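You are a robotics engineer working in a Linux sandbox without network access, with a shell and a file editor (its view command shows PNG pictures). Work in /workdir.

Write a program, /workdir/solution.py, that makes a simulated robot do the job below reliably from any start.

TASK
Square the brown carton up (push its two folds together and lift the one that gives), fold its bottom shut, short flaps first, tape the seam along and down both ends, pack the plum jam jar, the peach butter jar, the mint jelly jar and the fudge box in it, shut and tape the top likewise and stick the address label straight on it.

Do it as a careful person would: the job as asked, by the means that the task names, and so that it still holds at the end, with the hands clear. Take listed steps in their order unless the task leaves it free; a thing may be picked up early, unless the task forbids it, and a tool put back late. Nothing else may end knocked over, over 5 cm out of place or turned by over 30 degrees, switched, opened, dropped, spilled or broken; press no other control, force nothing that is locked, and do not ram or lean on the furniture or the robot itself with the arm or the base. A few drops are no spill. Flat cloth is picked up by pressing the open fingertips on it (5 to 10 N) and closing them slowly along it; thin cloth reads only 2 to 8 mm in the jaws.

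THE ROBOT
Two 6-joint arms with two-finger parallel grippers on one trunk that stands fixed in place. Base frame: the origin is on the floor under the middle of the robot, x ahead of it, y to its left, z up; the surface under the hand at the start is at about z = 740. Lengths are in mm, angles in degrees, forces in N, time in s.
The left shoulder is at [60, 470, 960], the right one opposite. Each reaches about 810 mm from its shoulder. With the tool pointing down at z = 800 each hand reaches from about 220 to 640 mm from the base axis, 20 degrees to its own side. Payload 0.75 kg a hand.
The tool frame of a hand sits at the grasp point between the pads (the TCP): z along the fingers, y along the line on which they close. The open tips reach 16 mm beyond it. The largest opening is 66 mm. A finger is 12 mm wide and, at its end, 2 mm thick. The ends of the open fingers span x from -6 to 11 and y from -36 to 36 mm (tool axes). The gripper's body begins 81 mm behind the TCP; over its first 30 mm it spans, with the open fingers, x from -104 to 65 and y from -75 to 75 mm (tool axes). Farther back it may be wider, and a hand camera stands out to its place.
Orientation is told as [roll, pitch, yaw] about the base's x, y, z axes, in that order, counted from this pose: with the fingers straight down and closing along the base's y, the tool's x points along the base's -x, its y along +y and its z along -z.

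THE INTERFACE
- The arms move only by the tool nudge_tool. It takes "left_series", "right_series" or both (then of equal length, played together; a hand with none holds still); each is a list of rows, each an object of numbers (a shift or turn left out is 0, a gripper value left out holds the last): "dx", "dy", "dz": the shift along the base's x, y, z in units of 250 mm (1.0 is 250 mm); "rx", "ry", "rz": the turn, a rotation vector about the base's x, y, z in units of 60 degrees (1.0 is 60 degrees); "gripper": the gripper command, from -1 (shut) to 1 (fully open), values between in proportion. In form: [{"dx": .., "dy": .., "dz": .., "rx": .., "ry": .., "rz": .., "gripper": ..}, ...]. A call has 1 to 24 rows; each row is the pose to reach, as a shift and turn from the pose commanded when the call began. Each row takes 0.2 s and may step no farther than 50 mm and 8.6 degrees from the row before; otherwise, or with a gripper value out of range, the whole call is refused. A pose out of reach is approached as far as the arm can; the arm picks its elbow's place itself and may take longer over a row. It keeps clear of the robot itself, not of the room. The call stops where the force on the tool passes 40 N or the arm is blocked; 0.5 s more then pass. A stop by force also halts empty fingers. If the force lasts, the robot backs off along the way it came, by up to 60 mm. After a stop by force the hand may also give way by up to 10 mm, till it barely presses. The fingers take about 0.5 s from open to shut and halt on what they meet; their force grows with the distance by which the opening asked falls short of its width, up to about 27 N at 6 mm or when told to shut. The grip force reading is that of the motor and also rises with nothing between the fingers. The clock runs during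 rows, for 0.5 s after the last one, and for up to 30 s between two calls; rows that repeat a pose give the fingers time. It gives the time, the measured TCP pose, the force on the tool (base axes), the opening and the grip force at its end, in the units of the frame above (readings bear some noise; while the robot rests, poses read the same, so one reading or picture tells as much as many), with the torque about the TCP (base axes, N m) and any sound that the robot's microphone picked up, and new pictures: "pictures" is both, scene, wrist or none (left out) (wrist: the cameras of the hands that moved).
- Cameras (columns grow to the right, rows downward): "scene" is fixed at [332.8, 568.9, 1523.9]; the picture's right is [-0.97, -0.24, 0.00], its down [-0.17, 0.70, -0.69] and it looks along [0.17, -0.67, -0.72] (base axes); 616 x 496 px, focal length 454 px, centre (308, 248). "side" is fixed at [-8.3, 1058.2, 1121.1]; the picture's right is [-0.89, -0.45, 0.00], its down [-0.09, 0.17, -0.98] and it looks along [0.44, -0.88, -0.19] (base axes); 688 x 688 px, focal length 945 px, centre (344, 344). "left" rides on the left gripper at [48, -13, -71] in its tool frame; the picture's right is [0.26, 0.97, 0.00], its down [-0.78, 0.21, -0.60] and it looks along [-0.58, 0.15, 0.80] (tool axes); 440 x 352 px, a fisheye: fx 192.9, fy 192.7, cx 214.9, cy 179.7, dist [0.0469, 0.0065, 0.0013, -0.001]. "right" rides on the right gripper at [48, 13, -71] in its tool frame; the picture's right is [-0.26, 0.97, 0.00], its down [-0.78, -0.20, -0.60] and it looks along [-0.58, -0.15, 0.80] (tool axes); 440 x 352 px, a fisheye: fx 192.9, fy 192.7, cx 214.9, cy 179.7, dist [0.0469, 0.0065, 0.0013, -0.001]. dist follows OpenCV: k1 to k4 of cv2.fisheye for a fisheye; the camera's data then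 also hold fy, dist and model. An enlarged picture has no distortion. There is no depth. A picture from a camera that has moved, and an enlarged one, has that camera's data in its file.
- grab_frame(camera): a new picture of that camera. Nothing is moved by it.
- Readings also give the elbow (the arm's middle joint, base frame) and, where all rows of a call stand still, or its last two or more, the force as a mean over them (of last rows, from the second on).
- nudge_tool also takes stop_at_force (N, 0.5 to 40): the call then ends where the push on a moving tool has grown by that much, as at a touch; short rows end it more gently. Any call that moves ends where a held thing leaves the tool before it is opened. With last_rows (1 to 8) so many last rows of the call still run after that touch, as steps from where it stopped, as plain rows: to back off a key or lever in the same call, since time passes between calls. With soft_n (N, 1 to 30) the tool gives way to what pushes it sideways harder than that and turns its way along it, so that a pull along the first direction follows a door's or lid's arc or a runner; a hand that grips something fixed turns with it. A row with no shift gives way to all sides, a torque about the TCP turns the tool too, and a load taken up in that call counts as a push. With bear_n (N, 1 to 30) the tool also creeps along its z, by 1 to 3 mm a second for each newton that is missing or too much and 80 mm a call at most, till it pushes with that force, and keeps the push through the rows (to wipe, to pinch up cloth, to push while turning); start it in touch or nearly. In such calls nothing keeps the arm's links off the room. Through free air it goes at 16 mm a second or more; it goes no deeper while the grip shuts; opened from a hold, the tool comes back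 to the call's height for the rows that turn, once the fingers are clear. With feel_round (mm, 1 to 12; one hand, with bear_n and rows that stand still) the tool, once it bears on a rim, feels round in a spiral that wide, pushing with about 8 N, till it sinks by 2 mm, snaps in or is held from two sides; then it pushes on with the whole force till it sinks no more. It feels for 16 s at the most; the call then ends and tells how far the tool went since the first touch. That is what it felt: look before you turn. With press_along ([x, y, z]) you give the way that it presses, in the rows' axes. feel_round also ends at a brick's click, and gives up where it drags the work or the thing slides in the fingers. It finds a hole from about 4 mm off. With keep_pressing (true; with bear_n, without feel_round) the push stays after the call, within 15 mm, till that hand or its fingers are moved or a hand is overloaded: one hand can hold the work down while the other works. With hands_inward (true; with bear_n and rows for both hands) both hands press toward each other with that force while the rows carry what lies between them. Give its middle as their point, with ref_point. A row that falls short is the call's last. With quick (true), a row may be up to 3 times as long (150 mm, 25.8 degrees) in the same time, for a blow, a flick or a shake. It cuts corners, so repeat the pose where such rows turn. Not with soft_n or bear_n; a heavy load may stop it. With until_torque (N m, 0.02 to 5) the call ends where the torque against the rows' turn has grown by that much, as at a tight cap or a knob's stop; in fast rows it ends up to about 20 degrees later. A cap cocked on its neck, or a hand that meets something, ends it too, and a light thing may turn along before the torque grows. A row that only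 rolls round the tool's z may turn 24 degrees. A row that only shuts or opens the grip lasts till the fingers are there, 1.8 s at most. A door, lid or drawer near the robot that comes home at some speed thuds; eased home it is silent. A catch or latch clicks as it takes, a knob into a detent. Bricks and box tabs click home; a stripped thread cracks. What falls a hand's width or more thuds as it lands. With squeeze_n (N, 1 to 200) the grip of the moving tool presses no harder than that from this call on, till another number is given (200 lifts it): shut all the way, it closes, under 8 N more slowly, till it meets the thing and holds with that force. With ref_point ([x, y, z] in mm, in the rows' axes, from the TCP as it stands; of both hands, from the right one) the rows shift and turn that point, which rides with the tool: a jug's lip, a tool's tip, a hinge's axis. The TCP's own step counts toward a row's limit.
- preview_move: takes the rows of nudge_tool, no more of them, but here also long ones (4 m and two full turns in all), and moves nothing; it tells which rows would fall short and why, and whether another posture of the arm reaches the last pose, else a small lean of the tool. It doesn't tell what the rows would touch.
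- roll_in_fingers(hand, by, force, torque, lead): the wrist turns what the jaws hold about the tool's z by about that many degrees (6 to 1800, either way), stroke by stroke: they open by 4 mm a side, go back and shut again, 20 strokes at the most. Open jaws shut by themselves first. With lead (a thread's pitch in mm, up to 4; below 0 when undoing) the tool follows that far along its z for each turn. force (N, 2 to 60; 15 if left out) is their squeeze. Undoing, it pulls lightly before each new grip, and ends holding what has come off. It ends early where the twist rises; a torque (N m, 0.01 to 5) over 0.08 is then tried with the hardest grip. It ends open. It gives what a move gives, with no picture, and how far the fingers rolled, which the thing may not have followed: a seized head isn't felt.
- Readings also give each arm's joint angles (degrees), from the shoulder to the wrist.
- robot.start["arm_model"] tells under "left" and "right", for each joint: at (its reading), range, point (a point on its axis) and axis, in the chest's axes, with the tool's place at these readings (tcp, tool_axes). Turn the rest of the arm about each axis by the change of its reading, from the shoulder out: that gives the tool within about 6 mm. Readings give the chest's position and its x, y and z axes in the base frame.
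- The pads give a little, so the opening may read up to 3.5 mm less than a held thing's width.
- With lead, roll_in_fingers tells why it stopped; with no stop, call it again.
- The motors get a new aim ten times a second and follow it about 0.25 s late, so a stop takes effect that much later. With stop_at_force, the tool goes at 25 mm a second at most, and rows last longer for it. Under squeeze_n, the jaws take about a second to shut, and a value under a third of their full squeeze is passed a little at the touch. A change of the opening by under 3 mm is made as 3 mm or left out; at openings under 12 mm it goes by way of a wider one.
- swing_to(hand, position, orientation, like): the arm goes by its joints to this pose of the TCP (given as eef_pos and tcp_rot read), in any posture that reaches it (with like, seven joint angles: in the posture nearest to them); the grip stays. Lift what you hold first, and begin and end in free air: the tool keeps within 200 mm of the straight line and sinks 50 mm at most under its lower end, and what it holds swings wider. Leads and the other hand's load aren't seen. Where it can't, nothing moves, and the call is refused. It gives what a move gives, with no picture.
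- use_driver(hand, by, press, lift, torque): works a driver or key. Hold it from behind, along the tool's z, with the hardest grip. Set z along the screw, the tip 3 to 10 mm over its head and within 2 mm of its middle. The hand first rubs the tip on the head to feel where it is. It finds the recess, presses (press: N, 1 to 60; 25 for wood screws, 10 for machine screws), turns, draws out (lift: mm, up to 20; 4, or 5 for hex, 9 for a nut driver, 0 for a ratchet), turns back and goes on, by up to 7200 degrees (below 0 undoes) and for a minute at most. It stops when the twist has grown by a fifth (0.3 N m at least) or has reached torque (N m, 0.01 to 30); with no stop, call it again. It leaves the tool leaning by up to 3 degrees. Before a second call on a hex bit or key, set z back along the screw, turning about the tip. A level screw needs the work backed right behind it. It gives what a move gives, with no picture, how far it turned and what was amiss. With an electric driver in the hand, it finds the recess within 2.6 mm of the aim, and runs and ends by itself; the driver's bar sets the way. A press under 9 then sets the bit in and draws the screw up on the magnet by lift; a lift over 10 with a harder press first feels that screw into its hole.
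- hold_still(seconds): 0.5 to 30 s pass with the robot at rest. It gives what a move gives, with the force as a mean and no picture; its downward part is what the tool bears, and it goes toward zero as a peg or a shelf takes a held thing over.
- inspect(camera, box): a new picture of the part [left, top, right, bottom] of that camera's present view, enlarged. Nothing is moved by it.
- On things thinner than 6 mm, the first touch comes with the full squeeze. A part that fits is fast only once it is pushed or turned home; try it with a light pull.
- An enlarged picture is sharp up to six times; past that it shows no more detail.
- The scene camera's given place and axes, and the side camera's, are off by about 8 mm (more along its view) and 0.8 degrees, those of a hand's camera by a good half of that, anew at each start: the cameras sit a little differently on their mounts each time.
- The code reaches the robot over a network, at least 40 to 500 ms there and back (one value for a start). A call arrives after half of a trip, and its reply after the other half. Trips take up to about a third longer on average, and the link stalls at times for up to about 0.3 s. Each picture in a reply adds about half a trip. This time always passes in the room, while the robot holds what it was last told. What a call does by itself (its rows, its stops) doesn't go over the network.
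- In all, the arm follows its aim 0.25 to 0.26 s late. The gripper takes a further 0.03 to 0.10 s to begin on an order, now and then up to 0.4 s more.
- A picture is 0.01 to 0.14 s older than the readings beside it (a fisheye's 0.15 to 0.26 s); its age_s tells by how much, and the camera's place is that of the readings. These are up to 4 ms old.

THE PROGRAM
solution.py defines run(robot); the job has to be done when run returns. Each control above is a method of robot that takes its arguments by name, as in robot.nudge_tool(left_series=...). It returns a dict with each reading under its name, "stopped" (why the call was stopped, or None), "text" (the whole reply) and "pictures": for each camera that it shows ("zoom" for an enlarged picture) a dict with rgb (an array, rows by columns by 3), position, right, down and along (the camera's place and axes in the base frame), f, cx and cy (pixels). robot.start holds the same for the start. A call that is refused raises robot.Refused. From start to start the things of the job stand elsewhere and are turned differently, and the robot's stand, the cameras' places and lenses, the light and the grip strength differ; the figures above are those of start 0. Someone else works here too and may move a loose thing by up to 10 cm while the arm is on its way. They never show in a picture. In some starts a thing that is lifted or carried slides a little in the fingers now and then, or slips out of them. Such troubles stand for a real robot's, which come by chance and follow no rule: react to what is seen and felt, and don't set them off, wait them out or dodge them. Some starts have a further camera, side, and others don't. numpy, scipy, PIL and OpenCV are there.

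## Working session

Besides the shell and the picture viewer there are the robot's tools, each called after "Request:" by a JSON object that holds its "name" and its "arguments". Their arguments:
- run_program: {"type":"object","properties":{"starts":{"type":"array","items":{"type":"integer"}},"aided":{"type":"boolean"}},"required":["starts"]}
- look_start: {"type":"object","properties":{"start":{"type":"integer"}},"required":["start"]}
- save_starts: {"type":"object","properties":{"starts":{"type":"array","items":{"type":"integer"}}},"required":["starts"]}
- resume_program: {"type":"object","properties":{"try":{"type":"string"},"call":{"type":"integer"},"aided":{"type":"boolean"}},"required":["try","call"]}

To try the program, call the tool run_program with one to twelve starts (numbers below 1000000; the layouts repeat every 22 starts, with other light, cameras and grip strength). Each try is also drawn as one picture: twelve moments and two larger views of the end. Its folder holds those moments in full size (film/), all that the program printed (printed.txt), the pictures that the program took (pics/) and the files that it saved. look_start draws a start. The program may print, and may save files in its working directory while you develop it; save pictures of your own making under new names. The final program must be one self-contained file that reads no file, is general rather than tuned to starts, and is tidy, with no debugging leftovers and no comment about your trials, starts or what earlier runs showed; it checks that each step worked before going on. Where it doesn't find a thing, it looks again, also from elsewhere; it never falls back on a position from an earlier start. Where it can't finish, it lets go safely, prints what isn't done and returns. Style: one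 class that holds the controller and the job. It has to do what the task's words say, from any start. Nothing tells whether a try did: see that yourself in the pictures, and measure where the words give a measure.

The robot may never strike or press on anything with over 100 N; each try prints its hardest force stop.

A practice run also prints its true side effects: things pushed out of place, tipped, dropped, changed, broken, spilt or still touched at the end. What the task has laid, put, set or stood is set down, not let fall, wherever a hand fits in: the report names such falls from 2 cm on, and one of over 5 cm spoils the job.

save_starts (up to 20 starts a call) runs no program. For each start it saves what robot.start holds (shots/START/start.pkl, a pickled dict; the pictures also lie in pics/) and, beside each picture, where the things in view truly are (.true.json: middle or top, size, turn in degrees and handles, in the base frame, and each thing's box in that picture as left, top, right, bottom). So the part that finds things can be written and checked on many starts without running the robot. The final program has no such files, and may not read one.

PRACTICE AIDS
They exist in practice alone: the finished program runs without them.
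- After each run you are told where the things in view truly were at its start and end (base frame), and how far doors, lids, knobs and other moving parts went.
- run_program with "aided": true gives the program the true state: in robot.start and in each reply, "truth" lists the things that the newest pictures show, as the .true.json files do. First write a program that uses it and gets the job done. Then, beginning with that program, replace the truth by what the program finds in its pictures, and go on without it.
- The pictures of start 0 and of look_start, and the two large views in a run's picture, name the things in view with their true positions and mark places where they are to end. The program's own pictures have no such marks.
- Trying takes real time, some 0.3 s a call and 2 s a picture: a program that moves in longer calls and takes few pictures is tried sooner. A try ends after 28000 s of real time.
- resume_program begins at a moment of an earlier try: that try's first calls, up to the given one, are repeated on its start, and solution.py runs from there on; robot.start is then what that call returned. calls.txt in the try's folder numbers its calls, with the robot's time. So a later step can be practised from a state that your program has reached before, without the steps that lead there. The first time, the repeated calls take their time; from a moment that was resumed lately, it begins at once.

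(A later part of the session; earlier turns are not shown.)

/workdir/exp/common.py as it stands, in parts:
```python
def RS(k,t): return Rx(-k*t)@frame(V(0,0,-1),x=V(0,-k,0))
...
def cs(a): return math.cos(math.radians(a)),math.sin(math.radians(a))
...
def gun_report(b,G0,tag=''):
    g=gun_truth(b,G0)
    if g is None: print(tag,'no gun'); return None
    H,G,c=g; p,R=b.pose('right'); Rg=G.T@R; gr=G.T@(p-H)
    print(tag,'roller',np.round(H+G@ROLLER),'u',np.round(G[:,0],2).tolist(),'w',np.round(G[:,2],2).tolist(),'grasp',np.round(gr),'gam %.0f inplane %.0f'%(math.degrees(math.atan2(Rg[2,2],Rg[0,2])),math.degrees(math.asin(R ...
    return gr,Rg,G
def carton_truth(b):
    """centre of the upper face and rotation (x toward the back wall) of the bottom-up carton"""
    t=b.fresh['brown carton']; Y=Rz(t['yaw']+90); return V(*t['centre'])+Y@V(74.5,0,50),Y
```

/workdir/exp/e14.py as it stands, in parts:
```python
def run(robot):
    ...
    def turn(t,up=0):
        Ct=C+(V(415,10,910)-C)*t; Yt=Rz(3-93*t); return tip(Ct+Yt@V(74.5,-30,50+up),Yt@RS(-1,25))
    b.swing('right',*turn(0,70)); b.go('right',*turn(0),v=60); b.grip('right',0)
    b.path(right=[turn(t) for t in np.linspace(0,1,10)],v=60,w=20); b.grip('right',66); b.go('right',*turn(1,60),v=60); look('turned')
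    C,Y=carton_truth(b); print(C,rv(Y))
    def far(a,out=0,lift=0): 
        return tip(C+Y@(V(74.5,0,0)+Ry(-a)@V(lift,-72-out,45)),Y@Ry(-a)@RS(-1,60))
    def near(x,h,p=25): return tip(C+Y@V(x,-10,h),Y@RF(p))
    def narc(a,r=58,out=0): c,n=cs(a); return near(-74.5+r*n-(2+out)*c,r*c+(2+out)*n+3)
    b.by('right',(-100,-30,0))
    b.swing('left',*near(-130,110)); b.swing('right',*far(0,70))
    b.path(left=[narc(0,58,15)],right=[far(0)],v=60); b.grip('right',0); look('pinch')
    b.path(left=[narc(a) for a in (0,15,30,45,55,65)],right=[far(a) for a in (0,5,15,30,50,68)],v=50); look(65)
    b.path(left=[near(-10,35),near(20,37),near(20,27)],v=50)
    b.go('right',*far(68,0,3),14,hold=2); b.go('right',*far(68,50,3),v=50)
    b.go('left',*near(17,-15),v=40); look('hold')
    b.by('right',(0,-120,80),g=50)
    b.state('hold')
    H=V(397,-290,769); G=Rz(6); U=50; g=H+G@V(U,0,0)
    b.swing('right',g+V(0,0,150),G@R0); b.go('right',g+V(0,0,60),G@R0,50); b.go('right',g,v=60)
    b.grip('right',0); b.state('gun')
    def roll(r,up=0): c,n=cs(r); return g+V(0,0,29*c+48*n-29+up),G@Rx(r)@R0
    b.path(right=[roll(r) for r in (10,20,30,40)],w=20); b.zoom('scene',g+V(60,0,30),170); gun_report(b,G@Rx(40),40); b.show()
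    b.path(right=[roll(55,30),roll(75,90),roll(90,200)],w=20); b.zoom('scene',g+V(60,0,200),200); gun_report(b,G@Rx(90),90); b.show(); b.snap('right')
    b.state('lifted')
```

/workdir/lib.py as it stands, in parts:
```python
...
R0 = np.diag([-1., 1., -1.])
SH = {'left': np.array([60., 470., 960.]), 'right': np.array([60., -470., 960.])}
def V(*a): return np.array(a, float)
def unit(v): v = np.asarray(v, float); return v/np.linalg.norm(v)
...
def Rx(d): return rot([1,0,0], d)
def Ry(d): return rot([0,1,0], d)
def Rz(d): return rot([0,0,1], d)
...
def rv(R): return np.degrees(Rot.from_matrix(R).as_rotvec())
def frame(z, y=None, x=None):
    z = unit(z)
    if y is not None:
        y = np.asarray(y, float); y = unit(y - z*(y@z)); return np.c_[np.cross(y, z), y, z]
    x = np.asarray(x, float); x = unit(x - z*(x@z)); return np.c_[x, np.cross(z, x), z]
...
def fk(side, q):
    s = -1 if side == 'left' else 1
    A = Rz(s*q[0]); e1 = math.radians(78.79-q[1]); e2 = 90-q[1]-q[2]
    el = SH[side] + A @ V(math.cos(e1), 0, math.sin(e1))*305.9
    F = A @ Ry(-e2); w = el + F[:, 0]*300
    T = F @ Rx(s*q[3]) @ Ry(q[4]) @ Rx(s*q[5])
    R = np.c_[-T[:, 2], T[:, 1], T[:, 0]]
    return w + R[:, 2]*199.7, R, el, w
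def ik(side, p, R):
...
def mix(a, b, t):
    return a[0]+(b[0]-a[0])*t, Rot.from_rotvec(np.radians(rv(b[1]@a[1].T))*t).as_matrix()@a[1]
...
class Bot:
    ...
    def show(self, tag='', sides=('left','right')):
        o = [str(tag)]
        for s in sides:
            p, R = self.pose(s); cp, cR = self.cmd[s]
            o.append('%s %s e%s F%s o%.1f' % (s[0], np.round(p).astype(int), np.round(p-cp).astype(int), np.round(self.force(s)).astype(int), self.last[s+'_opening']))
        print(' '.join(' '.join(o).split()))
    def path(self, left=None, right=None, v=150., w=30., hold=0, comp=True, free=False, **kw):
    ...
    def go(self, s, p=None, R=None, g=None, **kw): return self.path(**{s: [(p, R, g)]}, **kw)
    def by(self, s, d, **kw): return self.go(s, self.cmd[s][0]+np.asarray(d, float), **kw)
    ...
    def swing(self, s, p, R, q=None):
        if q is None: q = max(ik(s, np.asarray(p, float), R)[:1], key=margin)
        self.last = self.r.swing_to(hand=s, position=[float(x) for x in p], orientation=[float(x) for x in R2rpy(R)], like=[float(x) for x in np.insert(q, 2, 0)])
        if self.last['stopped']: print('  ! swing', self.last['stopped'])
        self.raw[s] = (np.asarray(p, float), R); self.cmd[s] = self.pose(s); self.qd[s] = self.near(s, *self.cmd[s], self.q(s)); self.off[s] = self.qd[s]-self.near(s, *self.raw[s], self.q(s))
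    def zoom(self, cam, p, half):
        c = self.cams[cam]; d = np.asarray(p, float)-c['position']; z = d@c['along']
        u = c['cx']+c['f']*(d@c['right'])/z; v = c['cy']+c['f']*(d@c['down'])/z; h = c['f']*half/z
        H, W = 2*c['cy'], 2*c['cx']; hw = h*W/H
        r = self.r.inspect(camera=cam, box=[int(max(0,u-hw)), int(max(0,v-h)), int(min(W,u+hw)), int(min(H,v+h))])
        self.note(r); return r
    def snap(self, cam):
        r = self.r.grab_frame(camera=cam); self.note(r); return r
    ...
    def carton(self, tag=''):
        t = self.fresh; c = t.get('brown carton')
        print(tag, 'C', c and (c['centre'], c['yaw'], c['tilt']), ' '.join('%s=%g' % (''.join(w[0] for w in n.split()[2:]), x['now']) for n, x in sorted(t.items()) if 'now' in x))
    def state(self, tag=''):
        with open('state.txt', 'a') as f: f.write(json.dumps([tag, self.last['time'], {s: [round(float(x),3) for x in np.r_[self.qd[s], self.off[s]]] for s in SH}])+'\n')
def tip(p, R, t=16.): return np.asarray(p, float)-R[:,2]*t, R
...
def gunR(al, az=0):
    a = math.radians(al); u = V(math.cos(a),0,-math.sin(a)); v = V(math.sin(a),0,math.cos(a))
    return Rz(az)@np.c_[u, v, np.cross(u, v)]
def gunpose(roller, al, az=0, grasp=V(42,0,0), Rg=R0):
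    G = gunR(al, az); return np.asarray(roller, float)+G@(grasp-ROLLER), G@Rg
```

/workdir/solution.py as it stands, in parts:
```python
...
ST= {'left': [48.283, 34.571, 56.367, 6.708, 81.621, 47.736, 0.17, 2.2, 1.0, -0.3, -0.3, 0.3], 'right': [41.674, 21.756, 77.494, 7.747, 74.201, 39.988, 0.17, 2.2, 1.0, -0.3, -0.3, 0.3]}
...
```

View /workdir/view/a.jpg

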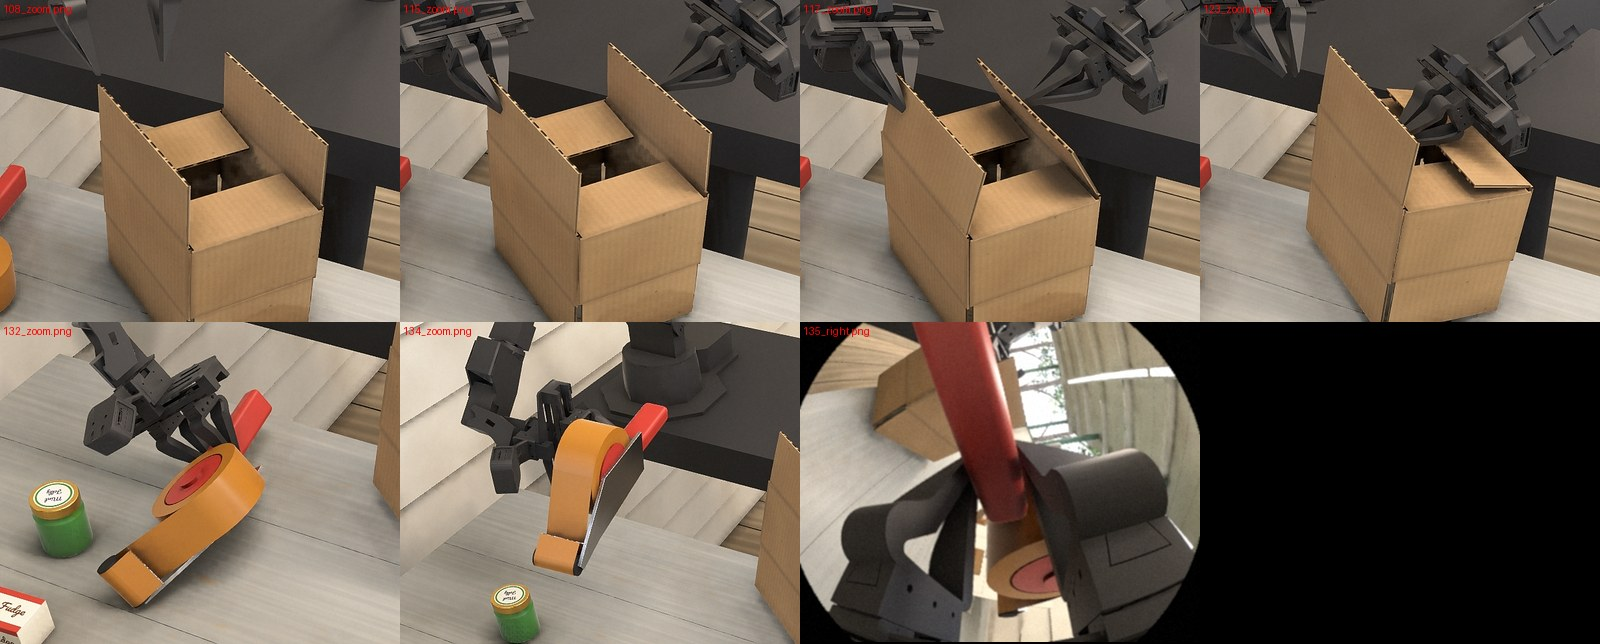

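```bash
cd /workdir
cat >> lib.py <<'E'
def follow(s, poses, n=6):
    """best wrist branch for a list of poses: (smallest margin, joint path)"""
    ps = [poses[0][:2]]+[mix(a[:2], b[:2], (i+1)/n) for a, b in zip(poses, poses[1:]) for i in range(n)]
    best = (-999, None)
    for q in ik(s, *ps[0]):
        qs = [q]
        for p in ps[1:]:
            sol = ik(s, *p)
            if not sol: return -999, None
            qs.append(min((x+360*np.round((qs[-1]-x)/360) for x in sol), key=lambda x: np.abs(x-qs[-1]).sum()))
        m = min(min(map(margin, qs)), 30)-max(0, 15-min(abs(q[4]) for q in qs))+(.1 if q[4] > 0 else 0)
        if m > best[0]: best = m, qs
    return best
def chk(tag, s, poses):
    m, qs = follow(s, poses); print(tag, s, round(m), qs and (np.min(qs, 0).round().astype(int).tolist(), np.max(qs, 0).round().astype(int).tolist())); return qs and qs[0]
E
cat > /tmp/t.py <<'E'
exec(open('lib.py').read()); exec(open('exp/common.py').read())
C=V(402,-32,910)
for lean in (0,10,25):
  for fl in (0,180):
    def turn(t,up=0):
        Ct=C+(V(415,10,910)-C)*t; Yt=Rz(3-93*t); return tip(Ct+Yt@V(74.5,-30,50+up),Yt@RS(-1,lean)@Rz(fl))
    chk((lean,fl),'right',[turn(0,70)]+[turn(t) for t in np.linspace(0,1,10)]+[turn(1,60)])
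C=V(415,10,910); Y=Rz(-90)
for lean in (45,60,70):
  for fl in (0,180):
    def far(a,out=0,lift=0): return tip(C+Y@(V(74.5,0,0)+Ry(-a)@V(lift,-72-out,45)),Y@Ry(-a)@RS(-1,lean)@Rz(fl))
    chk((lean,fl),'right',[far(0,70)]+[far(a) for a in (0,15,30,50,68)]+[far(68,50)])
E
python3 /tmp/t.py
```

```text
(0, 0) right -999 None
(0, 180) right -999 None
(10, 0) right -999 None
(10, 180) right -999 None
(25, 0) right -28 ([37, 19, 34, -203, -90, -59], [60, 41, 85, -159, -52, 67])
(25, 180) right 29 ([37, 19, 34, -23, 52, -59], [60, 41, 85, 21, 90, 67])
(45, 0) right -1 ([72, 16, 22, -71, 61, -152], [82, 71, 99, -49, 120, -77])
(45, 180) right -1 ([72, 16, 22, -71, 61, 28], [82, 71, 99, -49, 120, 103])
(60, 0) right 15 ([77, 19, 58, -73, 64, -134], [86, 55, 104, -65, 106, -62])
(60, 180) right 15 ([77, 19, 58, -73, 64, 46], [86, 55, 104, -65, 106, 118])
(70, 0) right 21 ([79, 23, 72, -80, 69, -127], [89, 49, 106, -75, 99, -54])
(70, 180) right 21 ([79, 23, 72, -80, 69, 53], [89, 49, 106, -75, 99, 126])
```

```bash
cd /workdir; python3 - <<'E'
s=open('exp/e14.py').read()
s=s.replace("Yt@RS(-1,25))","Yt@RS(-1,25)@Rz(180))").replace("Y@Ry(-a)@RS(-1,60))","Y@Ry(-a)@RS(-1,65))")
s=s.replace("b.swing('right',*far(0,70))","b.swing('right',*far(0,70))")
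s=s.replace("; gun_report(b,G@Rx(40),40); b.show()","").replace("b.zoom('scene',g+V(60,0,30),170)","pass").replace("; b.snap('right')","")
open('exp/e14.py','w').write(s)
E
./mk exp/e14.py 2 22 short
```

```text
resume /workdir/runs/022_start2 73
```

Request:
{"name": "resume_program", "arguments": {"try": "022_start2", "call": 73, "aided": true}}

```text
start 2: the program ran to its end; ended at 146 s after 31 calls; force stops 0; side effects: parcel back bottom is still touched; parcel gun is still touched; parcel front bottom is still touched; picture: runs/033_start2/film.png
truly, at the start (base frame, mm): brown carton middle [465.0, 82.0, 742.0], turned -90.0 degrees; plum jam jar middle [665.0, 209.0, 773.0], turned -21.0 degrees; brown carton inside top [423.0, 82.0, 816.0], turned -90.0 degrees; peach butter jar middle [664.0, 446.0, 773.0], turned -117.0 degrees; mint jelly jar middle [583.0, -393.0, 773.0], turned -55.0 degrees; fudge box middle [712.0, -365.0, 760.0], turned 94.0 degrees; address label middle [415.0, 380.0, 815.0], turned -90.0 degrees; brown carton left bottom flap middle [384.0, 110.0, 748.0], turned to 0.0 degrees (shut 90.0, open 0.0); label feeder middle [441.0, 380.0, 777.0], turned -90.0 degrees; brown carton left wall middle [465.0, 110.0, 748.0], turned to 2.0 degrees (shut 90.0, open 0.0); brown carton front bottom flap middle [380.0, 82.0, 742.0], turned to 0.0 degrees (shut 90.0, open 0.0); brown carton left top flap middle [546.0, 110.0, 748.0], turned to 0.0 degrees (shut 90.0, open 0.0); brown carton front top flap middle [550.0, 82.0, 742.0], turned to 0.0 degrees (shut 90.0, open 0.0); brown carton back bottom flap middle [380.0, -62.0, 751.0], turned to 0.0 degrees (shut 90.0, open 0.0); brown carton back wall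 middle [465.0, -62.0, 751.0], turned to 178.0 degrees (shut 90.0, open 0.0); brown carton right bottom flap middle [384.0, -90.0, 744.0], turned to -0.0 degrees (shut 90.0, open 0.0)
truly, at the end (base frame, mm): brown carton middle [416.0, 91.0, 861.0], turned -178.0 degrees; plum jam jar middle [665.0, 209.0, 773.0], turned -21.0 degrees; brown carton inside top [419.0, 17.0, 904.0], turned -178.0 degrees; peach butter jar middle [664.0, 446.0, 773.0], turned -117.0 degrees; mint jelly jar middle [583.0, -393.0, 773.0], turned -55.0 degrees; fudge box middle [712.0, -365.0, 760.0], turned 94.0 degrees; address label middle [415.0, 380.0, 815.0], turned -90.0 degrees; brown carton back bottom flap middle [415.0, -21.0, 909.0], turned to 90.4 degrees (shut 90.0, open 0.0); brown carton front bottom flap middle [418.0, 54.0, 910.0], turned to 89.1 degrees (shut 90.0, open 0.0); brown carton right bottom flap middle [351.0, 13.0, 904.0], turned to 93.2 degrees (shut 90.0, open 0.0); red tape gun middle [481.0, -272.0, 991.0], turned 9.0 degrees; brown carton left bottom flap middle [481.0, 21.0, 905.0], turned to 91.8 degrees (shut 90.0, open 0.0); brown carton back wall middle [416.0, -57.0, 861.0], turned to 92.7 degrees (shut 90.0, open 0.0); brown carton right wall middle [314.0, 13.0, 861.0], turned to 87.3 degrees (shut 90.0, open 0.0); brown carton left wall middle [518.0, 21.0, 861.0], turned to 87.3 degrees (shut 90.0, open 0.0); brown carton back top flap middle [416.0, -55.0, 776.0], turned to 3.6 degrees (shut 90.0, open 0.0)
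truly, parts that move: brown carton left bottom flap turns from 90 (shut) to 0 (open) degrees: 0 at the start, 0 to 92 on the way, 91.8 at the end; brown carton left wall turns from 90 (shut) to 0 (open) degrees: 2 at the start, 2 to 88.2 on the way, 87.3 at the end; brown carton front bottom flap turns from 90 (shut) to 0 (open) degrees: 0 at the start, 0 to 89.1 on the way, 89.1 at the end; brown carton left top flap turns from 90 (shut) to 0 (open) degrees: 0 at the start, 0 to 0 on the way, 0 at the end; brown carton front top flap turns from 90 (shut) to 0 (open) degrees: 0 at the start, -1.1 to 0.7 on the way, -1.1 at the end; brown carton back bottom flap turns from 90 (shut) to 0 (open) degrees: 0 at the start, -1.1 to 90.4 on the way, 90.4 at the end; brown carton back wall turns from 90 (shut) to 0 (open) degrees: 178 at the start, 91.8 to 178 on the way, 92.7 at the end; brown carton right bottom flap turns from 90 (shut) to 0 (open) degrees: -0 at the start, -0 to 93.3 on the way, 93.2 at the end
turned l [ 402 260 1037] e[-1 2 1] F[ 2 -2 0] o0.0 r [ 376 -62 1033] e[-3 2 -1] F[ 0 1 -3] o65.5
 C ([413.0, 91.0, 861.0], -175.0, 90) bbf=-1.1 btf=0.4 bw=92.7 fbf=0.5 lbf=91.9 lw=87.3 rbf=93.2 rtf=-0 rw=87.3
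[419.5  16.8 911. ] [  0.   0. -85.]
pinch l [402 121 979] e[1 0 1] F[-4 3 1] o0.0 r [341 -64 964] e[1 1 1] F[-1 -6 1] o2.4
 C ([407.0, 105.0, 861.0], -174.0, 90) bbf=2.2 bw=92.7 fbf=4.8 ftf=0.7 lbf=91.8 lw=87.3 rbf=93.2 rtf=-0 rw=87.3
65 l [412 56 951] e[6 3 4] F[-4 7 4] o0.0 r [340 -21 928] e[ 4 -4 -3] F[ 0 -9 1] o2.4
 C ([418.0, 91.0, 861.0], -177.0, 90) bbf=67 bw=92.7 fbf=59.2 ftf=-0.5 lbf=91.8 lw=87.3 rbf=93.2 rtf=-0 rw=87.3
hold l [412 10 918] e[ 3 -3 16] F[ 0 -1 11] o0.0 r [285 -23 929] e[-1 0 -4] F[ 1 6 -3] o13.6
 C ([416.0, 91.0, 861.0], -178.0, 90) bbf=90.4 btf=4 bw=92.7 fbf=89 lbf=91.8 lw=87.3 rbf=93.2 rtf=-0 rw=87.3
90 roller [ 613. -255.  939.] u [0.99, 0.16, -0.0] w [0.16, -0.99, 0.07] grasp [59.  7.  7.] gam -87 inplane 3 c0.0
l [412 11 918] e[ 3 -3 15] F[-1 0 12] o0.0 r [ 447 -285 982] e[ 0 -1 -6] F[ 1 1 -7] o21.7
```

```bash
cd /workdir; ./pv 33 3 400
```

```text
(no output)
```

View /workdir/view/a.jpg

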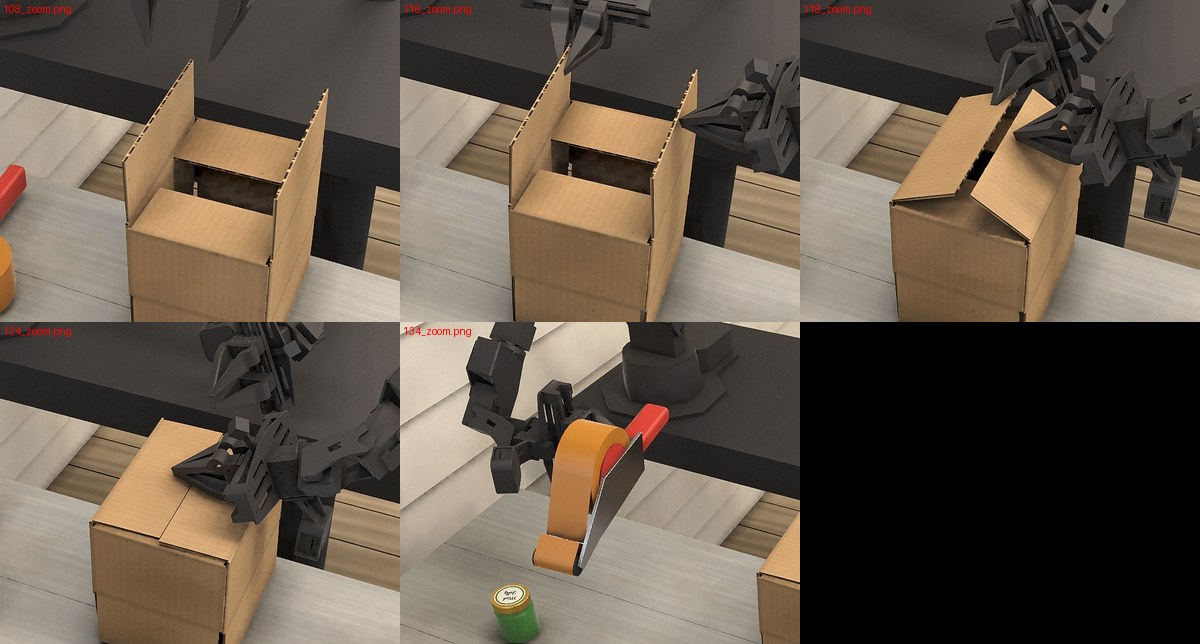

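```bash
cd /workdir; cat > exp/e15.py <<'E'
def run(robot):
    b=Bot(robot,ST)
    C=V(418,17,911); AZ=2; Y=Rz(2)
    S=[V(57,4,6),R0]
    def P(x,z,al): return gunpose(C+Y@V(x,0,z),al,AZ,S[0],S[1])
    def look(t,al,at,half=140,upd=False,cam='scene'):
        b.show(t,['right']); b.zoom(cam,C+at,half); r=gun_report(b,gunR(al,AZ),t); b.carton(b.last['right_wrist_torque'])
        if r and upd: S[:]=r
    b.go('right',b.cmd['right'][0]+V(0,0,120)); b.go('right',*P(130,90,45),w=20); b.go('right',*P(135,20,75),w=20)
    b.go('right',*P(135,-35,88),v=60); look('c',88,V(100,0,0),160,True); print(S)
    b.state('wall')
    for x in (120,110,100):
        b.go('right',*P(x,-35,88),v=40); look(x,88,V(100,0,-20),70)
    for z in (-15,5):
        b.go('right',*P(100,z,88),v=40); look(z,88,V(100,0,-10),70)
    b.path(right=[P(100,15,85),P(85,10,82),P(70,5,80)],v=40); look('top',80,V(80,0,0),70)
    b.go('right',*P(45,5,75),v=40); look('top',75,V(80,0,0),70)
    b.state('top')
E
./mk exp/e15.py 2 33 lifted
```

```text
resume /workdir/runs/033_start2 103
```

Request:
{"name": "resume_program", "arguments": {"try": "033_start2", "call": 103, "aided": true}}

```text
start 2: the program ran to its end; ended at 166 s after 19 calls; force stops 0; side effects: parcel back bottom is still touched; parcel gun is still touched; parcel front bottom is still touched; picture: runs/034_start2/film.png
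truly, at the start (base frame, mm): brown carton middle [465.0, 82.0, 742.0], turned -90.0 degrees; plum jam jar middle [665.0, 209.0, 773.0], turned -21.0 degrees; brown carton inside top [423.0, 82.0, 816.0], turned -90.0 degrees; peach butter jar middle [664.0, 446.0, 773.0], turned -117.0 degrees; mint jelly jar middle [583.0, -393.0, 773.0], turned -55.0 degrees; fudge box middle [712.0, -365.0, 760.0], turned 94.0 degrees; address label middle [415.0, 380.0, 815.0], turned -90.0 degrees; brown carton left bottom flap middle [384.0, 110.0, 748.0], turned to 0.0 degrees (shut 90.0, open 0.0); label feeder middle [441.0, 380.0, 777.0], turned -90.0 degrees; brown carton left wall middle [465.0, 110.0, 748.0], turned to 2.0 degrees (shut 90.0, open 0.0); brown carton front bottom flap middle [380.0, 82.0, 742.0], turned to 0.0 degrees (shut 90.0, open 0.0); brown carton left top flap middle [546.0, 110.0, 748.0], turned to 0.0 degrees (shut 90.0, open 0.0); brown carton front top flap middle [550.0, 82.0, 742.0], turned to 0.0 degrees (shut 90.0, open 0.0); brown carton back bottom flap middle [380.0, -62.0, 751.0], turned to 0.0 degrees (shut 90.0, open 0.0); brown carton back wall middle [465.0, -62.0, 751.0], turned to 178.0 degrees (shut 90.0, open 0.0); brown carton right bottom flap middle [384.0, -90.0, 744.0], turned to -0.0 degrees (shut 90.0, open 0.0)
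truly, at the end (base frame, mm): brown carton middle [412.0, 90.0, 861.0], turned -177.0 degrees; plum jam jar middle [665.0, 209.0, 773.0], turned -21.0 degrees; brown carton inside top [417.0, 16.0, 904.0], turned -177.0 degrees; peach butter jar middle [664.0, 446.0, 773.0], turned -117.0 degrees; mint jelly jar middle [583.0, -393.0, 773.0], turned -55.0 degrees; fudge box middle [712.0, -365.0, 760.0], turned 94.0 degrees; address label middle [415.0, 380.0, 815.0], turned -90.0 degrees; brown carton back bottom flap middle [412.0, -22.0, 912.0], turned to 85.6 degrees (shut 90.0, open 0.0); brown carton front bottom flap middle [415.0, 53.0, 912.0], turned to 85.6 degrees (shut 90.0, open 0.0); brown carton right bottom flap middle [349.0, 10.0, 904.0], turned to 93.2 degrees (shut 90.0, open 0.0); brown carton left bottom flap middle [478.0, 20.0, 905.0], turned to 91.8 degrees (shut 90.0, open 0.0); red tape gun middle [575.0, 11.0, 894.0], turned -83.0 degrees; brown carton left wall middle [515.0, 21.0, 861.0], turned to 87.3 degrees (shut 90.0, open 0.0); brown carton back wall middle [414.0, -59.0, 861.0], turned to 92.7 degrees (shut 90.0, open 0.0); brown carton right wall middle [312.0, 10.0, 861.0], turned to 87.3 degrees (shut 90.0, open 0.0); brown carton back top flap middle [414.0, -57.0, 776.0], turned to 3.5 degrees (shut 90.0, open 0.0)
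truly, parts that move: brown carton left bottom flap turns from 90 (shut) to 0 (open) degrees: 0 at the start, 0 to 92 on the way, 91.8 at the end; brown carton left wall turns from 90 (shut) to 0 (open) degrees: 2 at the start, 2 to 88.2 on the way, 87.3 at the end; brown carton front bottom flap turns from 90 (shut) to 0 (open) degrees: 0 at the start, 0 to 89.2 on the way, 85.6 at the end; brown carton left top flap turns from 90 (shut) to 0 (open) degrees: 0 at the start, 0 to 0 on the way, 0 at the end; brown carton front top flap turns from 90 (shut) to 0 (open) degrees: 0 at the start, -1.1 to 0.7 on the way, -1.1 at the end; brown carton back bottom flap turns from 90 (shut) to 0 (open) degrees: 0 at the start, -1.1 to 90.4 on the way, 85.6 at the end; brown carton back wall turns from 90 (shut) to 0 (open) degrees: 178 at the start, 91.8 to 178 on the way, 92.7 at the end; brown carton right bottom flap turns from 90 (shut) to 0 (open) degrees: -0 at the start, -0 to 93.3 on the way, 93.2 at the end
 [0.07, -1.0, 0.03] grasp [43.  7.  8.] gam -91 inplane 0 c0.6
[-0.05, 0.07, -0.17] C ([416.0, 91.0, 861.0], -178.0, 90) bbf=90.4 btf=3.4 bw=92.7 fbf=89.2 lbf=91.8 lw=87.3 rbf=93.2 rw=87.3
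110 r [ 574 15 1000] e[ 9 1 -62] F[22 10 -9] o21.7
110 roller [531.  11. 815.] u [-0.0, -0.05, -1.0] w [0.05, -1.0, 0.05] grasp [43.  7.  9.] gam -90 inplane 0 c0.0
[-0.07, -0.34, 0.12] C ([416.0, 91.0, 861.0], -178.0, 90) bbf=90.4 btf=3.4 bw=92.7 fbf=89.2 lbf=91.8 lw=87.3 rbf=93.2 rw=87.3
  ! ['stops so far: 1', 'stopped in row 2 (right hand): the arm was blocked; the commanded pose is now the measured one']
100 r [570 12 967] e[0 0 0] F[-1 -1 -4] o22.0
100 roller [529.   3. 780.] u [0.01, -0.07, -1.0] w [0.08, -0.99, 0.07] grasp [42.  8.  8.] gam -90 inplane 2 c0.5
[0.1, -0.03, 0.1] C ([416.0, 91.0, 861.0], -178.0, 90) bbf=89 btf=3.4 bw=92.7 fbf=88.1 lbf=91.8 lw=87.3 rbf=93.2 rw=87.3
  ! ['stops so far: 2', 'stopped in row 10 (right hand): the arm was blocked; the commanded pose is now the measured one']
-15 r [572 12 977] e[0 0 0] F[ 0 -2 -3] o21.7
-15 roller [529.   8. 790.] u [0.0, -0.05, -1.0] w [0.05, -1.0, 0.05] grasp [41.  7.  8.] gam -89 inplane 0 c0.8
[0.1, -0.03, 0.03] C ([416.0, 91.0, 861.0], -177.0, 90) bbf=87.2 btf=3.5 bw=92.7 fbf=86.9 lbf=91.8 lw=87.3 rbf=93.2 rw=87.3
  ! ['stops so far: 3', 'stopped in row 10 (right hand): the arm was blocked; the commanded pose is now the measured one']
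5 r [572 12 982] e[0 0 0] F[ 2 1 -4] o21.7
5 roller [530.   8. 794.] u [0.0, -0.05, -1.0] w [0.05, -1.0, 0.05] grasp [41.  7.  8.] gam -89 inplane 0 c0.8
[0.08, 0.05, 0.03] C ([416.0, 91.0, 861.0], -177.0, 90) bbf=86.5 btf=3.5 bw=92.7 fbf=86.4 lbf=91.8 lw=87.3 rbf=93.2 rw=87.3
  ! ['stops so far: 4', 'stopped in row 8 (right hand): the arm was blocked; the commanded pose is now the measured one']
top r [572 12 973] e[0 0 0] F[-5 -2 -3] o21.7
top roller [529.   6. 787.] u [0.0, -0.07, -1.0] w [0.03, -1.0, 0.07] grasp [41.  8.  8.] gam -89 inplane -1 c0.6
[0.07, 0.01, 0.02] C ([415.0, 91.0, 861.0], -177.0, 90) bbf=86 btf=3.5 bw=92.7 fbf=85.9 lbf=91.8 lw=87.3 rbf=93.2 rw=87.3
  ! ['stops so far: 5', 'stopped in row 5 (right hand): the arm was blocked; the commanded pose is now the measured one']
top r [566 7 947] e[0 0 0] F[-7 -5 0] o21.7
top roller [524.  -4. 761.] u [0.01, -0.09, -1.0] w [0.06, -0.99, 0.09] grasp [42.  8.  8.] gam -89 inplane 2 c0.4
[0.72, 0.03, -0.1] C ([412.0, 90.0, 861.0], -177.0, 90) bbf=85.7 btf=3.5 bw=92.7 fbf=85.7 lbf=91.8 lw=87.3 rbf=93.2 rw=87.3
```

```bash
cd /workdir; ./pv 34 4 400
```

```text
(no output)
```

View /workdir/view/a.jpg

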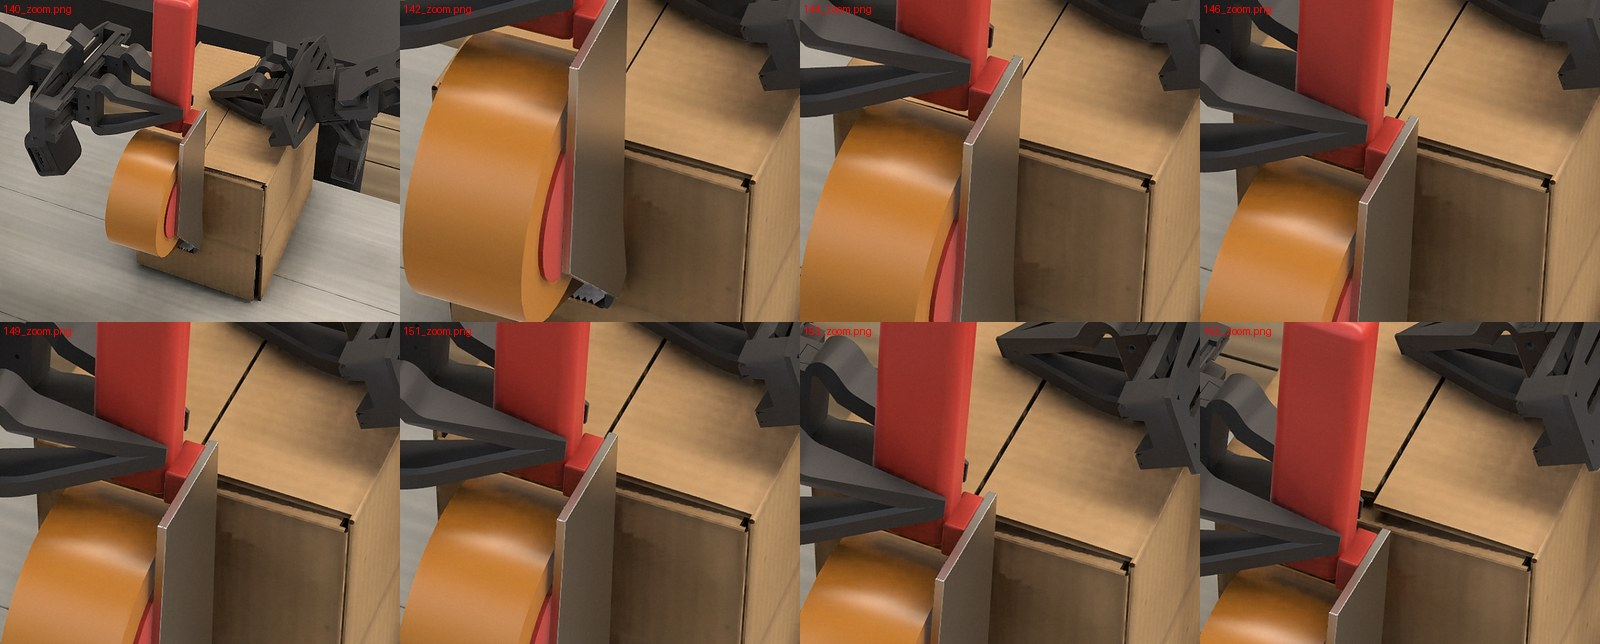

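```bash
cd /workdir; head -14 runs/034*/printed.txt | cut -c1-220; tail -22 runs/034*/calls.txt | cut -c1-200
```

```text
  ! far right 3
  ! far right 7
c r [ 579 14 1030] e[ 0 1 -16] F[ 0 0 -2] o21.7
c roller [546.  15. 844.] u [0.05, -0.03, -1.0] w [0.01, -1.0, 0.03] grasp [43.  7.  8.] gam -91 inplane -1 c0.0
[-0.09, 0.09, -0.14] C ([416.0, 91.0, 861.0], -178.0, 90) bbf=90.4 btf=3.4 bw=92.7 fbf=89.2 lbf=91.8 lw=87.3 rbf=93.2 rw=87.3
[array([43.2,  7.5,  8. ]), array([[-1.,  0., -0.],
       [ 0.,  1., -0.],
       [ 0., -0., -1.]]), array([[ 0.1,  1. ,  0. ],
       [-0. ,  0. , -1. ],
       [-1. ,  0.1,  0. ]])]
  ! far right 1
120 r [ 573 16 1036] e[ 2 3 -26] F[ 5 3 -6] o21.7
120 roller [533.  15. 850.] u [0.01, -0.03, -1.0] w [0.07, -1.0, 0.03] grasp [43.  7.  8.] gam -91 inplane 0 c0.6
[-0.05, 0.07, -0.17] C ([416.0, 91.0, 861.0], -178.0, 90) bbf=90.4 btf=3.4 bw=92.7 fbf=89.2 lbf=91.8 lw=87.3 rbf=93.2 rw=87.3
101 139.1 s nudge_tool
102 142.2 s nudge_tool
103 145.4 s nudge_tool
104 146.8 s nudge_tool
105 149.8 s nudge_tool
106 152.0 s nudge_tool
107 153.8 s nudge_tool
108 153.8 s inspect
109 155.0 s nudge_tool
110 155.1 s inspect
111 155.9 s nudge_tool
112 156.0 s inspect
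113 157.1 s nudge_tool
114 157.2 s inspect
115 159.7 s nudge_tool
116 159.8 s inspect
117 162.2 s nudge_tool
118 162.3 s inspect
119 164.5 s nudge_tool
120 164.6 s inspect
121 166.1 s nudge_tool
122 166.2 s inspect
```

```bash
cd /workdir
cat >> lib.py <<'E'
def load(s, p, R, kg=.45):
    sol = ik(s, p, R)
    if not sol: return 99
    _, _, el, w = fk(s, sol[0]); r = w-SH[s]; r[2] = 0; r = unit(r)
    return 9.81*(2.29*(el-SH[s])@r+1.417*(w-el)@r+100*R[:,2]@r+kg*(p-SH[s])@r)/1000
E
cat > /tmp/t.py <<'E'
exec(open('lib.py').read()); exec(open('exp/common.py').read())
print('fail',load('right',V(572,12,977),gunR(88,2)@R0),'marg',load('right',V(579,14,1030),gunR(88,2)@R0))
c,n=cs(56); print('ok',load('right',V(375,53,1137),gunR(78,92)@frame(V(c,0,n),y=V(0,1,0))))
for AZ in (0,-10,-20,-30):
  for cx,cy in ((400,0),(420,0),(400,-40)):
    C=V(cx,cy,910); Y=Rz(AZ-90); print('--',AZ,cx,cy)
    def far(a,out=0,lift=0): return tip(C+Y@(V(74.5,0,0)+Ry(-a)@V(lift,-72-out,45)),Y@Ry(-a)@RS(-1,65))
    chk('roll','right',[far(0,70)]+[far(a) for a in (0,15,30,50,68)]+[far(68,50)])
    ps=[gunpose(C+Rz(AZ)@V(x,0,z),al,AZ,V(45,0,0),R0) for x,z,al in ((130,40,65),(130,-40,85),(110,0,85),(0,13,60),(-115,13,40),(-115,-45,25),(-115,-45,55))]
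    chk([round(load('right',*p),1) for p in ps[:3]],'right',ps)
E
python3 /tmp/t.py | sed 's/np.float64//g'
```

```text
fail 14.193557947891287 marg 14.331442755708137
ok 12.114913956952208
-- 0 400 0
roll right 21 ([80, 19, 70, -74, 68, -128], [90, 49, 107, -69, 103, -56])
[(12.0), (13.4), (12.9)] right 13 ([29, 0, 53, 95, 45, -57], [75, 49, 136, 163, 62, 74])
-- 0 420 0
roll right 20 ([77, 19, 69, -76, 66, -129], [87, 50, 107, -70, 101, -57])
[(12.4), (13.8), (13.4)] right 16 ([28, 2, 42, 93, 46, -54], [71, 54, 135, 158, 62, 79])
-- 0 400 -40
roll right 26 ([78, 13, 84, -77, 66, -121], [90, 43, 117, -70, 100, -53])
[(11.4), (12.8), (12.4)] right 15 ([25, -6, 61, 96, 47, -57], [72, 44, 144, 160, 66, 71])
-- -10 400 0
roll right 9 ([81, 27, 47, -72, 79, -136], [91, 61, 94, -63, 115, -59])
[(11.4), (12.6), (12.2)] right -8 ([29, 5, 71, 103, 38, -67], [82, 38, 127, 183, 56, 64])
-- -10 420 0
roll right 8 ([79, 28, 46, -74, 77, -138], [88, 62, 93, -64, 113, -60])
[(11.7), (13.0), (12.6)] right -3 ([28, 6, 65, 101, 38, -64], [79, 42, 126, 179, 56, 68])
-- -10 400 -40
roll right 15 ([81, 21, 66, -70, 77, -127], [91, 51, 104, -63, 111, -55])
[(10.7), (12.1), (11.6)] right -6 ([25, -1, 78, 103, 40, -66], [81, 35, 135, 181, 60, 62])
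-- -20 400 0
roll right -999 None
[(10.7), (11.8), (11.4)] right -26 ([29, 9, 86, 115, 32, -78], [87, 30, 117, 201, 52, 52])
-- -20 420 0
roll right -999 None
[(11.1), (12.2), (11.8)] right -22 ([28, 11, 80, 112, 32, -76], [84, 34, 116, 198, 52, 56])
-- -20 400 -40
roll right 3 ([79, 29, 37, -70, 87, -137], [90, 66, 91, -59, 123, -57])
[(10.1), (11.3), (10.8)] right -25 ([25, 3, 91, 113, 35, -76], [86, 27, 126, 200, 57, 52])
-- -30 400 0
roll right -999 None
[(10.2), (11.0), (10.7)] right -47 ([31, 11, 97, 131, 29, -92], [89, 33, 108, 222, 50, 38])
-- -30 420 0
roll right -999 None
[(10.6), (11.4), (11.1)] right -43 ([30, 12, 93, 128, 28, -90], [86, 33, 106, 218, 49, 41])
-- -30 400 -40
roll right -999 None
[(9.5), (10.5), (10.1)] right -43 ([26, 5, 103, 127, 31, -88], [89, 28, 116, 218, 54, 40])
```

```bash
cd /workdir; cat > exp/e15.py <<'E'
def run(robot):
    b=Bot(robot,ST)
    b.by('left',(-20,-65,0),v=40); b.zoom('scene',V(450,-150,950),260); b.carton(); C,Y=carton_truth(b); Y=Y@Rz(90); AZ=rv(Y)[2]; print(C,AZ)
    S=list(gun_report(b,gunR(0,6),'g'))
    def P(x,z,al): return gunpose(C+Y@V(x,0,z),al,AZ,S[0],S[1])
    def look(t,al,at,half=140,upd=False,cam='scene'):
        b.show(t,['right']); b.zoom(cam,C+at,half); r=gun_report(b,gunR(al,AZ),t); b.carton(b.last['right_wrist_torque'])
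        if r and upd: S[:]=r
    b.go('right',b.cmd['right'][0]+V(0,0,120)); b.go('right',*P(130,90,45),w=20); b.go('right',*P(135,20,75),w=20)
    b.go('right',*P(130,-30,85),v=60); look('c',85,V(100,0,0),160,True); print(S[0],rv(S[1]@R0))
    b.state('wall')
    for x in (110,100,90):
        b.go('right',*P(x,-30,87),v=40); look(x,88,V(100,0,-20),70,cam='side')
    for z in (-15,5):
        b.go('right',*P(95,z,87),v=40); look(z,88,V(100,0,-10),70,cam='side')
    b.path(right=[P(95,20,85),P(85,15,82),P(70,10,80)],v=40); look('top',80,V(80,0,0),70)
    b.go('right',*P(45,10,75),v=40); look('top',75,V(80,0,0),70)
    b.state('top')
E
./mk exp/e15.py 2 33 lifted
```

```text
resume /workdir/runs/033_start2 103
```

Request:
{"name": "resume_program", "arguments": {"try": "033_start2", "call": 103, "aided": true}}

```text
start 2: the program ran to its end; ended at 168 s after 21 calls; force stops 0; side effects: parcel gun is still touched; parcel is still touched; parcel back bottom is still touched; parcel front bottom is still touched; picture: runs/035_start2/film.png
truly, at the start (base frame, mm): brown carton middle [465.0, 82.0, 742.0], turned -90.0 degrees; plum jam jar middle [665.0, 209.0, 773.0], turned -21.0 degrees; brown carton inside top [423.0, 82.0, 816.0], turned -90.0 degrees; peach butter jar middle [664.0, 446.0, 773.0], turned -117.0 degrees; mint jelly jar middle [583.0, -393.0, 773.0], turned -55.0 degrees; fudge box middle [712.0, -365.0, 760.0], turned 94.0 degrees; address label middle [415.0, 380.0, 815.0], turned -90.0 degrees; brown carton left bottom flap middle [384.0, 110.0, 748.0], turned to 0.0 degrees (shut 90.0, open 0.0); label feeder middle [441.0, 380.0, 777.0], turned -90.0 degrees; brown carton left wall middle [465.0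, 110.0, 748.0], turned to 2.0 degrees (shut 90.0, open 0.0); brown carton front bottom flap middle [380.0, 82.0, 742.0], turned to 0.0 degrees (shut 90.0, open 0.0); brown carton left top flap middle [546.0, 110.0, 748.0], turned to 0.0 degrees (shut 90.0, open 0.0); brown carton front top flap middle [550.0, 82.0, 742.0], turned to 0.0 degrees (shut 90.0, open 0.0); brown carton back bottom flap middle [380.0, -62.0, 751.0], turned to 0.0 degrees (shut 90.0, open 0.0); brown carton back wall middle [465.0, -62.0, 751.0], turned to 178.0 degrees (shut 90.0, open 0.0); brown carton right bottom flap middle [384.0, -90.0, 744.0], turned to -0.0 degrees (shut 90.0, open 0.0)
truly, at the end (base frame, mm): brown carton middle [404.0, 67.0, 865.0], turned -177.0 degrees; plum jam jar middle [665.0, 209.0, 773.0], turned -21.0 degrees; brown carton inside top [408.0, -8.0, 905.0], turned -177.0 degrees; peach butter jar middle [664.0, 446.0, 773.0], turned -117.0 degrees; mint jelly jar middle [583.0, -393.0, 773.0], turned -55.0 degrees; fudge box middle [712.0, -365.0, 760.0], turned 94.0 degrees; address label middle [415.0, 380.0, 815.0], turned -90.0 degrees; brown carton back bottom flap middle [410.0, -46.0, 910.0], turned to 88.8 degrees (shut 90.0, open 0.0); brown carton back wall middle [413.0, -81.0, 860.0], turned to 90.0 degrees (shut 90.0, open 0.0); brown carton right bottom flap middle [343.0, -12.0, 905.0], turned to 93.2 degrees (shut 90.0, open 0.0); red tape gun middle [482.0, -1.0, 1077.0], turned 10.0 degrees; brown carton front bottom flap middle [406.0, 29.0, 913.0], turned to 88.7 degrees (shut 90.0, open 0.0); brown carton left bottom flap middle [473.0, -5.0, 906.0], turned to 91.7 degrees (shut 90.0, open 0.0); brown carton right wall middle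 [306.0, -13.0, 863.0], turned to 90.0 degrees (shut 90.0, open 0.0); brown carton left wall middle [510.0, -1.0, 863.0], turned to 90.0 degrees (shut 90.0, open 0.0); brown carton right top flap middle [306.0, -10.0, 782.0], turned to -0.0 degrees (shut 90.0, open 0.0)
truly, parts that move: brown carton left bottom flap turns from 90 (shut) to 0 (open) degrees: 0 at the start, 0 to 91.8 on the way, 91.7 at the end; brown carton left wall turns from 90 (shut) to 0 (open) degrees: 2 at the start, 2 to 90 on the way, 90 at the end; brown carton front bottom flap turns from 90 (shut) to 0 (open) degrees: 0 at the start, 0 to 90.4 on the way, 88.7 at the end; brown carton left top flap turns from 90 (shut) to 0 (open) degrees: 0 at the start, 0 to 0 on the way, 0 at the end; brown carton front top flap turns from 90 (shut) to 0 (open) degrees: 0 at the start, 0 to 0 on the way, 0 at the end; brown carton back bottom flap turns from 90 (shut) to 0 (open) degrees: 0 at the start, 0 to 90.4 on the way, 88.8 at the end; brown carton back wall turns from 90 (shut) to 0 (open) degrees: 178 at the start, 90 to 178 on the way, 90 at the end; brown carton right bottom flap turns from 90 (shut) to 0 (open) degrees: -0 at the start, -0 to 93.2 on the way, 93.2 at the end
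-9 -4 -4] o21.7
c roller [546. -13. 860.] u [0.09, -0.09, -0.99] w [-0.04, -1.0, 0.09] grasp [44.  8.  8.] gam -91 inplane -0 c0.6
[0.05, 0.11, -0.14] C ([410.0, 69.0, 868.0], -178.0, 94) bbf=90.4 btf=12.6 bw=91.1 fbf=90.4 lbf=91.8 lw=88.9 rbf=93.2 rw=88.9
[43.7  8.2  7.6] [-0.5  0.8 -2.3]
110 r [ 560 -7 1063] e[ 3 0 -12] F[ 4 2 -3] o21.7
110 roller [526.  -3. 876.] u [0.04, -0.02, -1.0] w [0.03, -1.0, 0.02] grasp [43.  7.  9.] gam -91 inplane -0 c0.1
[-0.07, -0.11, -0.13] C ([410.0, 69.0, 868.0], -178.0, 94) bbf=90.4 btf=12.7 bw=91.1 fbf=90.4 lbf=91.8 lw=88.9 rbf=93.2 rw=88.9
100 r [ 556 -9 1035] e[ 9 -1 -39] F[17 7 -7] o21.7
100 roller [524.  -9. 847.] u [0.06, -0.03, -1.0] w [0.05, -1.0, 0.03] grasp [43.  8.  8.] gam -90 inplane 2 c0.0
[-0.06, -0.46, 0.1] C ([408.0, 69.0, 868.0], -178.0, 94) bbf=90.4 btf=12.8 bw=90.3 fbf=90.3 lbf=91.8 lw=89.8 rbf=93.2 rw=89.7
90 r [ 551 -10 1011] e[ 14 -2 -63] F[ 22 10 -10] o22.4
90 roller [525. -10. 822.] u [0.1, -0.03, -1.0] w [0.05, -1.0, 0.03] grasp [42.  8.  8.] gam -90 inplane 1 c0.0
[0.02, -0.65, 0.14] C ([408.0, 69.0, 868.0], -178.0, 94) bbf=90.4 btf=12.8 bw=90.1 fbf=90.3 lbf=91.8 lw=89.9 rbf=93.2 rw=89.9
  ! ['stops so far: 1', 'stopped in row 1 (right hand): the arm was blocked; the commanded pose is now the measured one']
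-15 r [ 550 -10 1010] e[0 0 0] F[ 2 0 -3] o22.4
-15 roller [525. -10. 820.] u [0.1, -0.03, -0.99] w [0.05, -1.0, 0.03] grasp [42.  9.  8.] gam -89 inplane 1 c0.7
[0.11, -0.05, 0.08] C ([408.0, 69.0, 869.0], -178.0, 94) bbf=90.4 btf=12.6 bw=90.1 fbf=90.3 lbf=91.8 lw=89.9 rbf=93.2 rw=89.9
  ! ['stops so far: 1']
5 r [ 547 -6 1104] e[ 5 2 -5] F[ 2 0 -6] o22.0
5 roller [523.   4. 916.] u [0.1, 0.02, -0.99] w [0.05, -1.0, -0.02] grasp [43.  7.  8.] gam -89 inplane 1 c0.7
[-0.02, -0.07, 0.02] C ([408.0, 68.0, 869.0], -178.0, 94) bbf=90.3 btf=11 bw=90.1 fbf=90.3 lbf=91.8 lw=89.9 rbf=93.2 rw=89.9
  ! ['stops so far: 1']
top r [ 498 -8 1124] e[4 1 7] F[ 7 4 -2] o21.7
top roller [492.   6. 933.] u [0.2, 0.05, -0.98] w [0.05, -1.0, -0.03] grasp [42.  9.  7.] gam -89 inplane 1 c0.5
[-0.2, 0.1, 0.11] C ([405.0, 69.0, 866.0], -177.0, 92) bbf=89.2 btf=10 bw=90.2 fbf=89.1 lbf=91.8 lw=89.8 rbf=93.2 rw=89.8
  ! ['stops so far: 1']
top r [ 460 -11 1122] e[ 8 -1 5] F[10 5 -4] o21.7
top roller [475.   4. 933.] u [0.31, 0.05, -0.95] w [0.07, -1.0, -0.03] grasp [43. 10.  7.] gam -88 inplane 1 c0.8
[0.2, -0.34, 0.01] C ([404.0, 67.0, 865.0], -177.0, 92) bbf=88.8 btf=9.7 bw=90 fbf=88.7 lbf=91.7 lw=90 rbf=93.2 rw=90
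```

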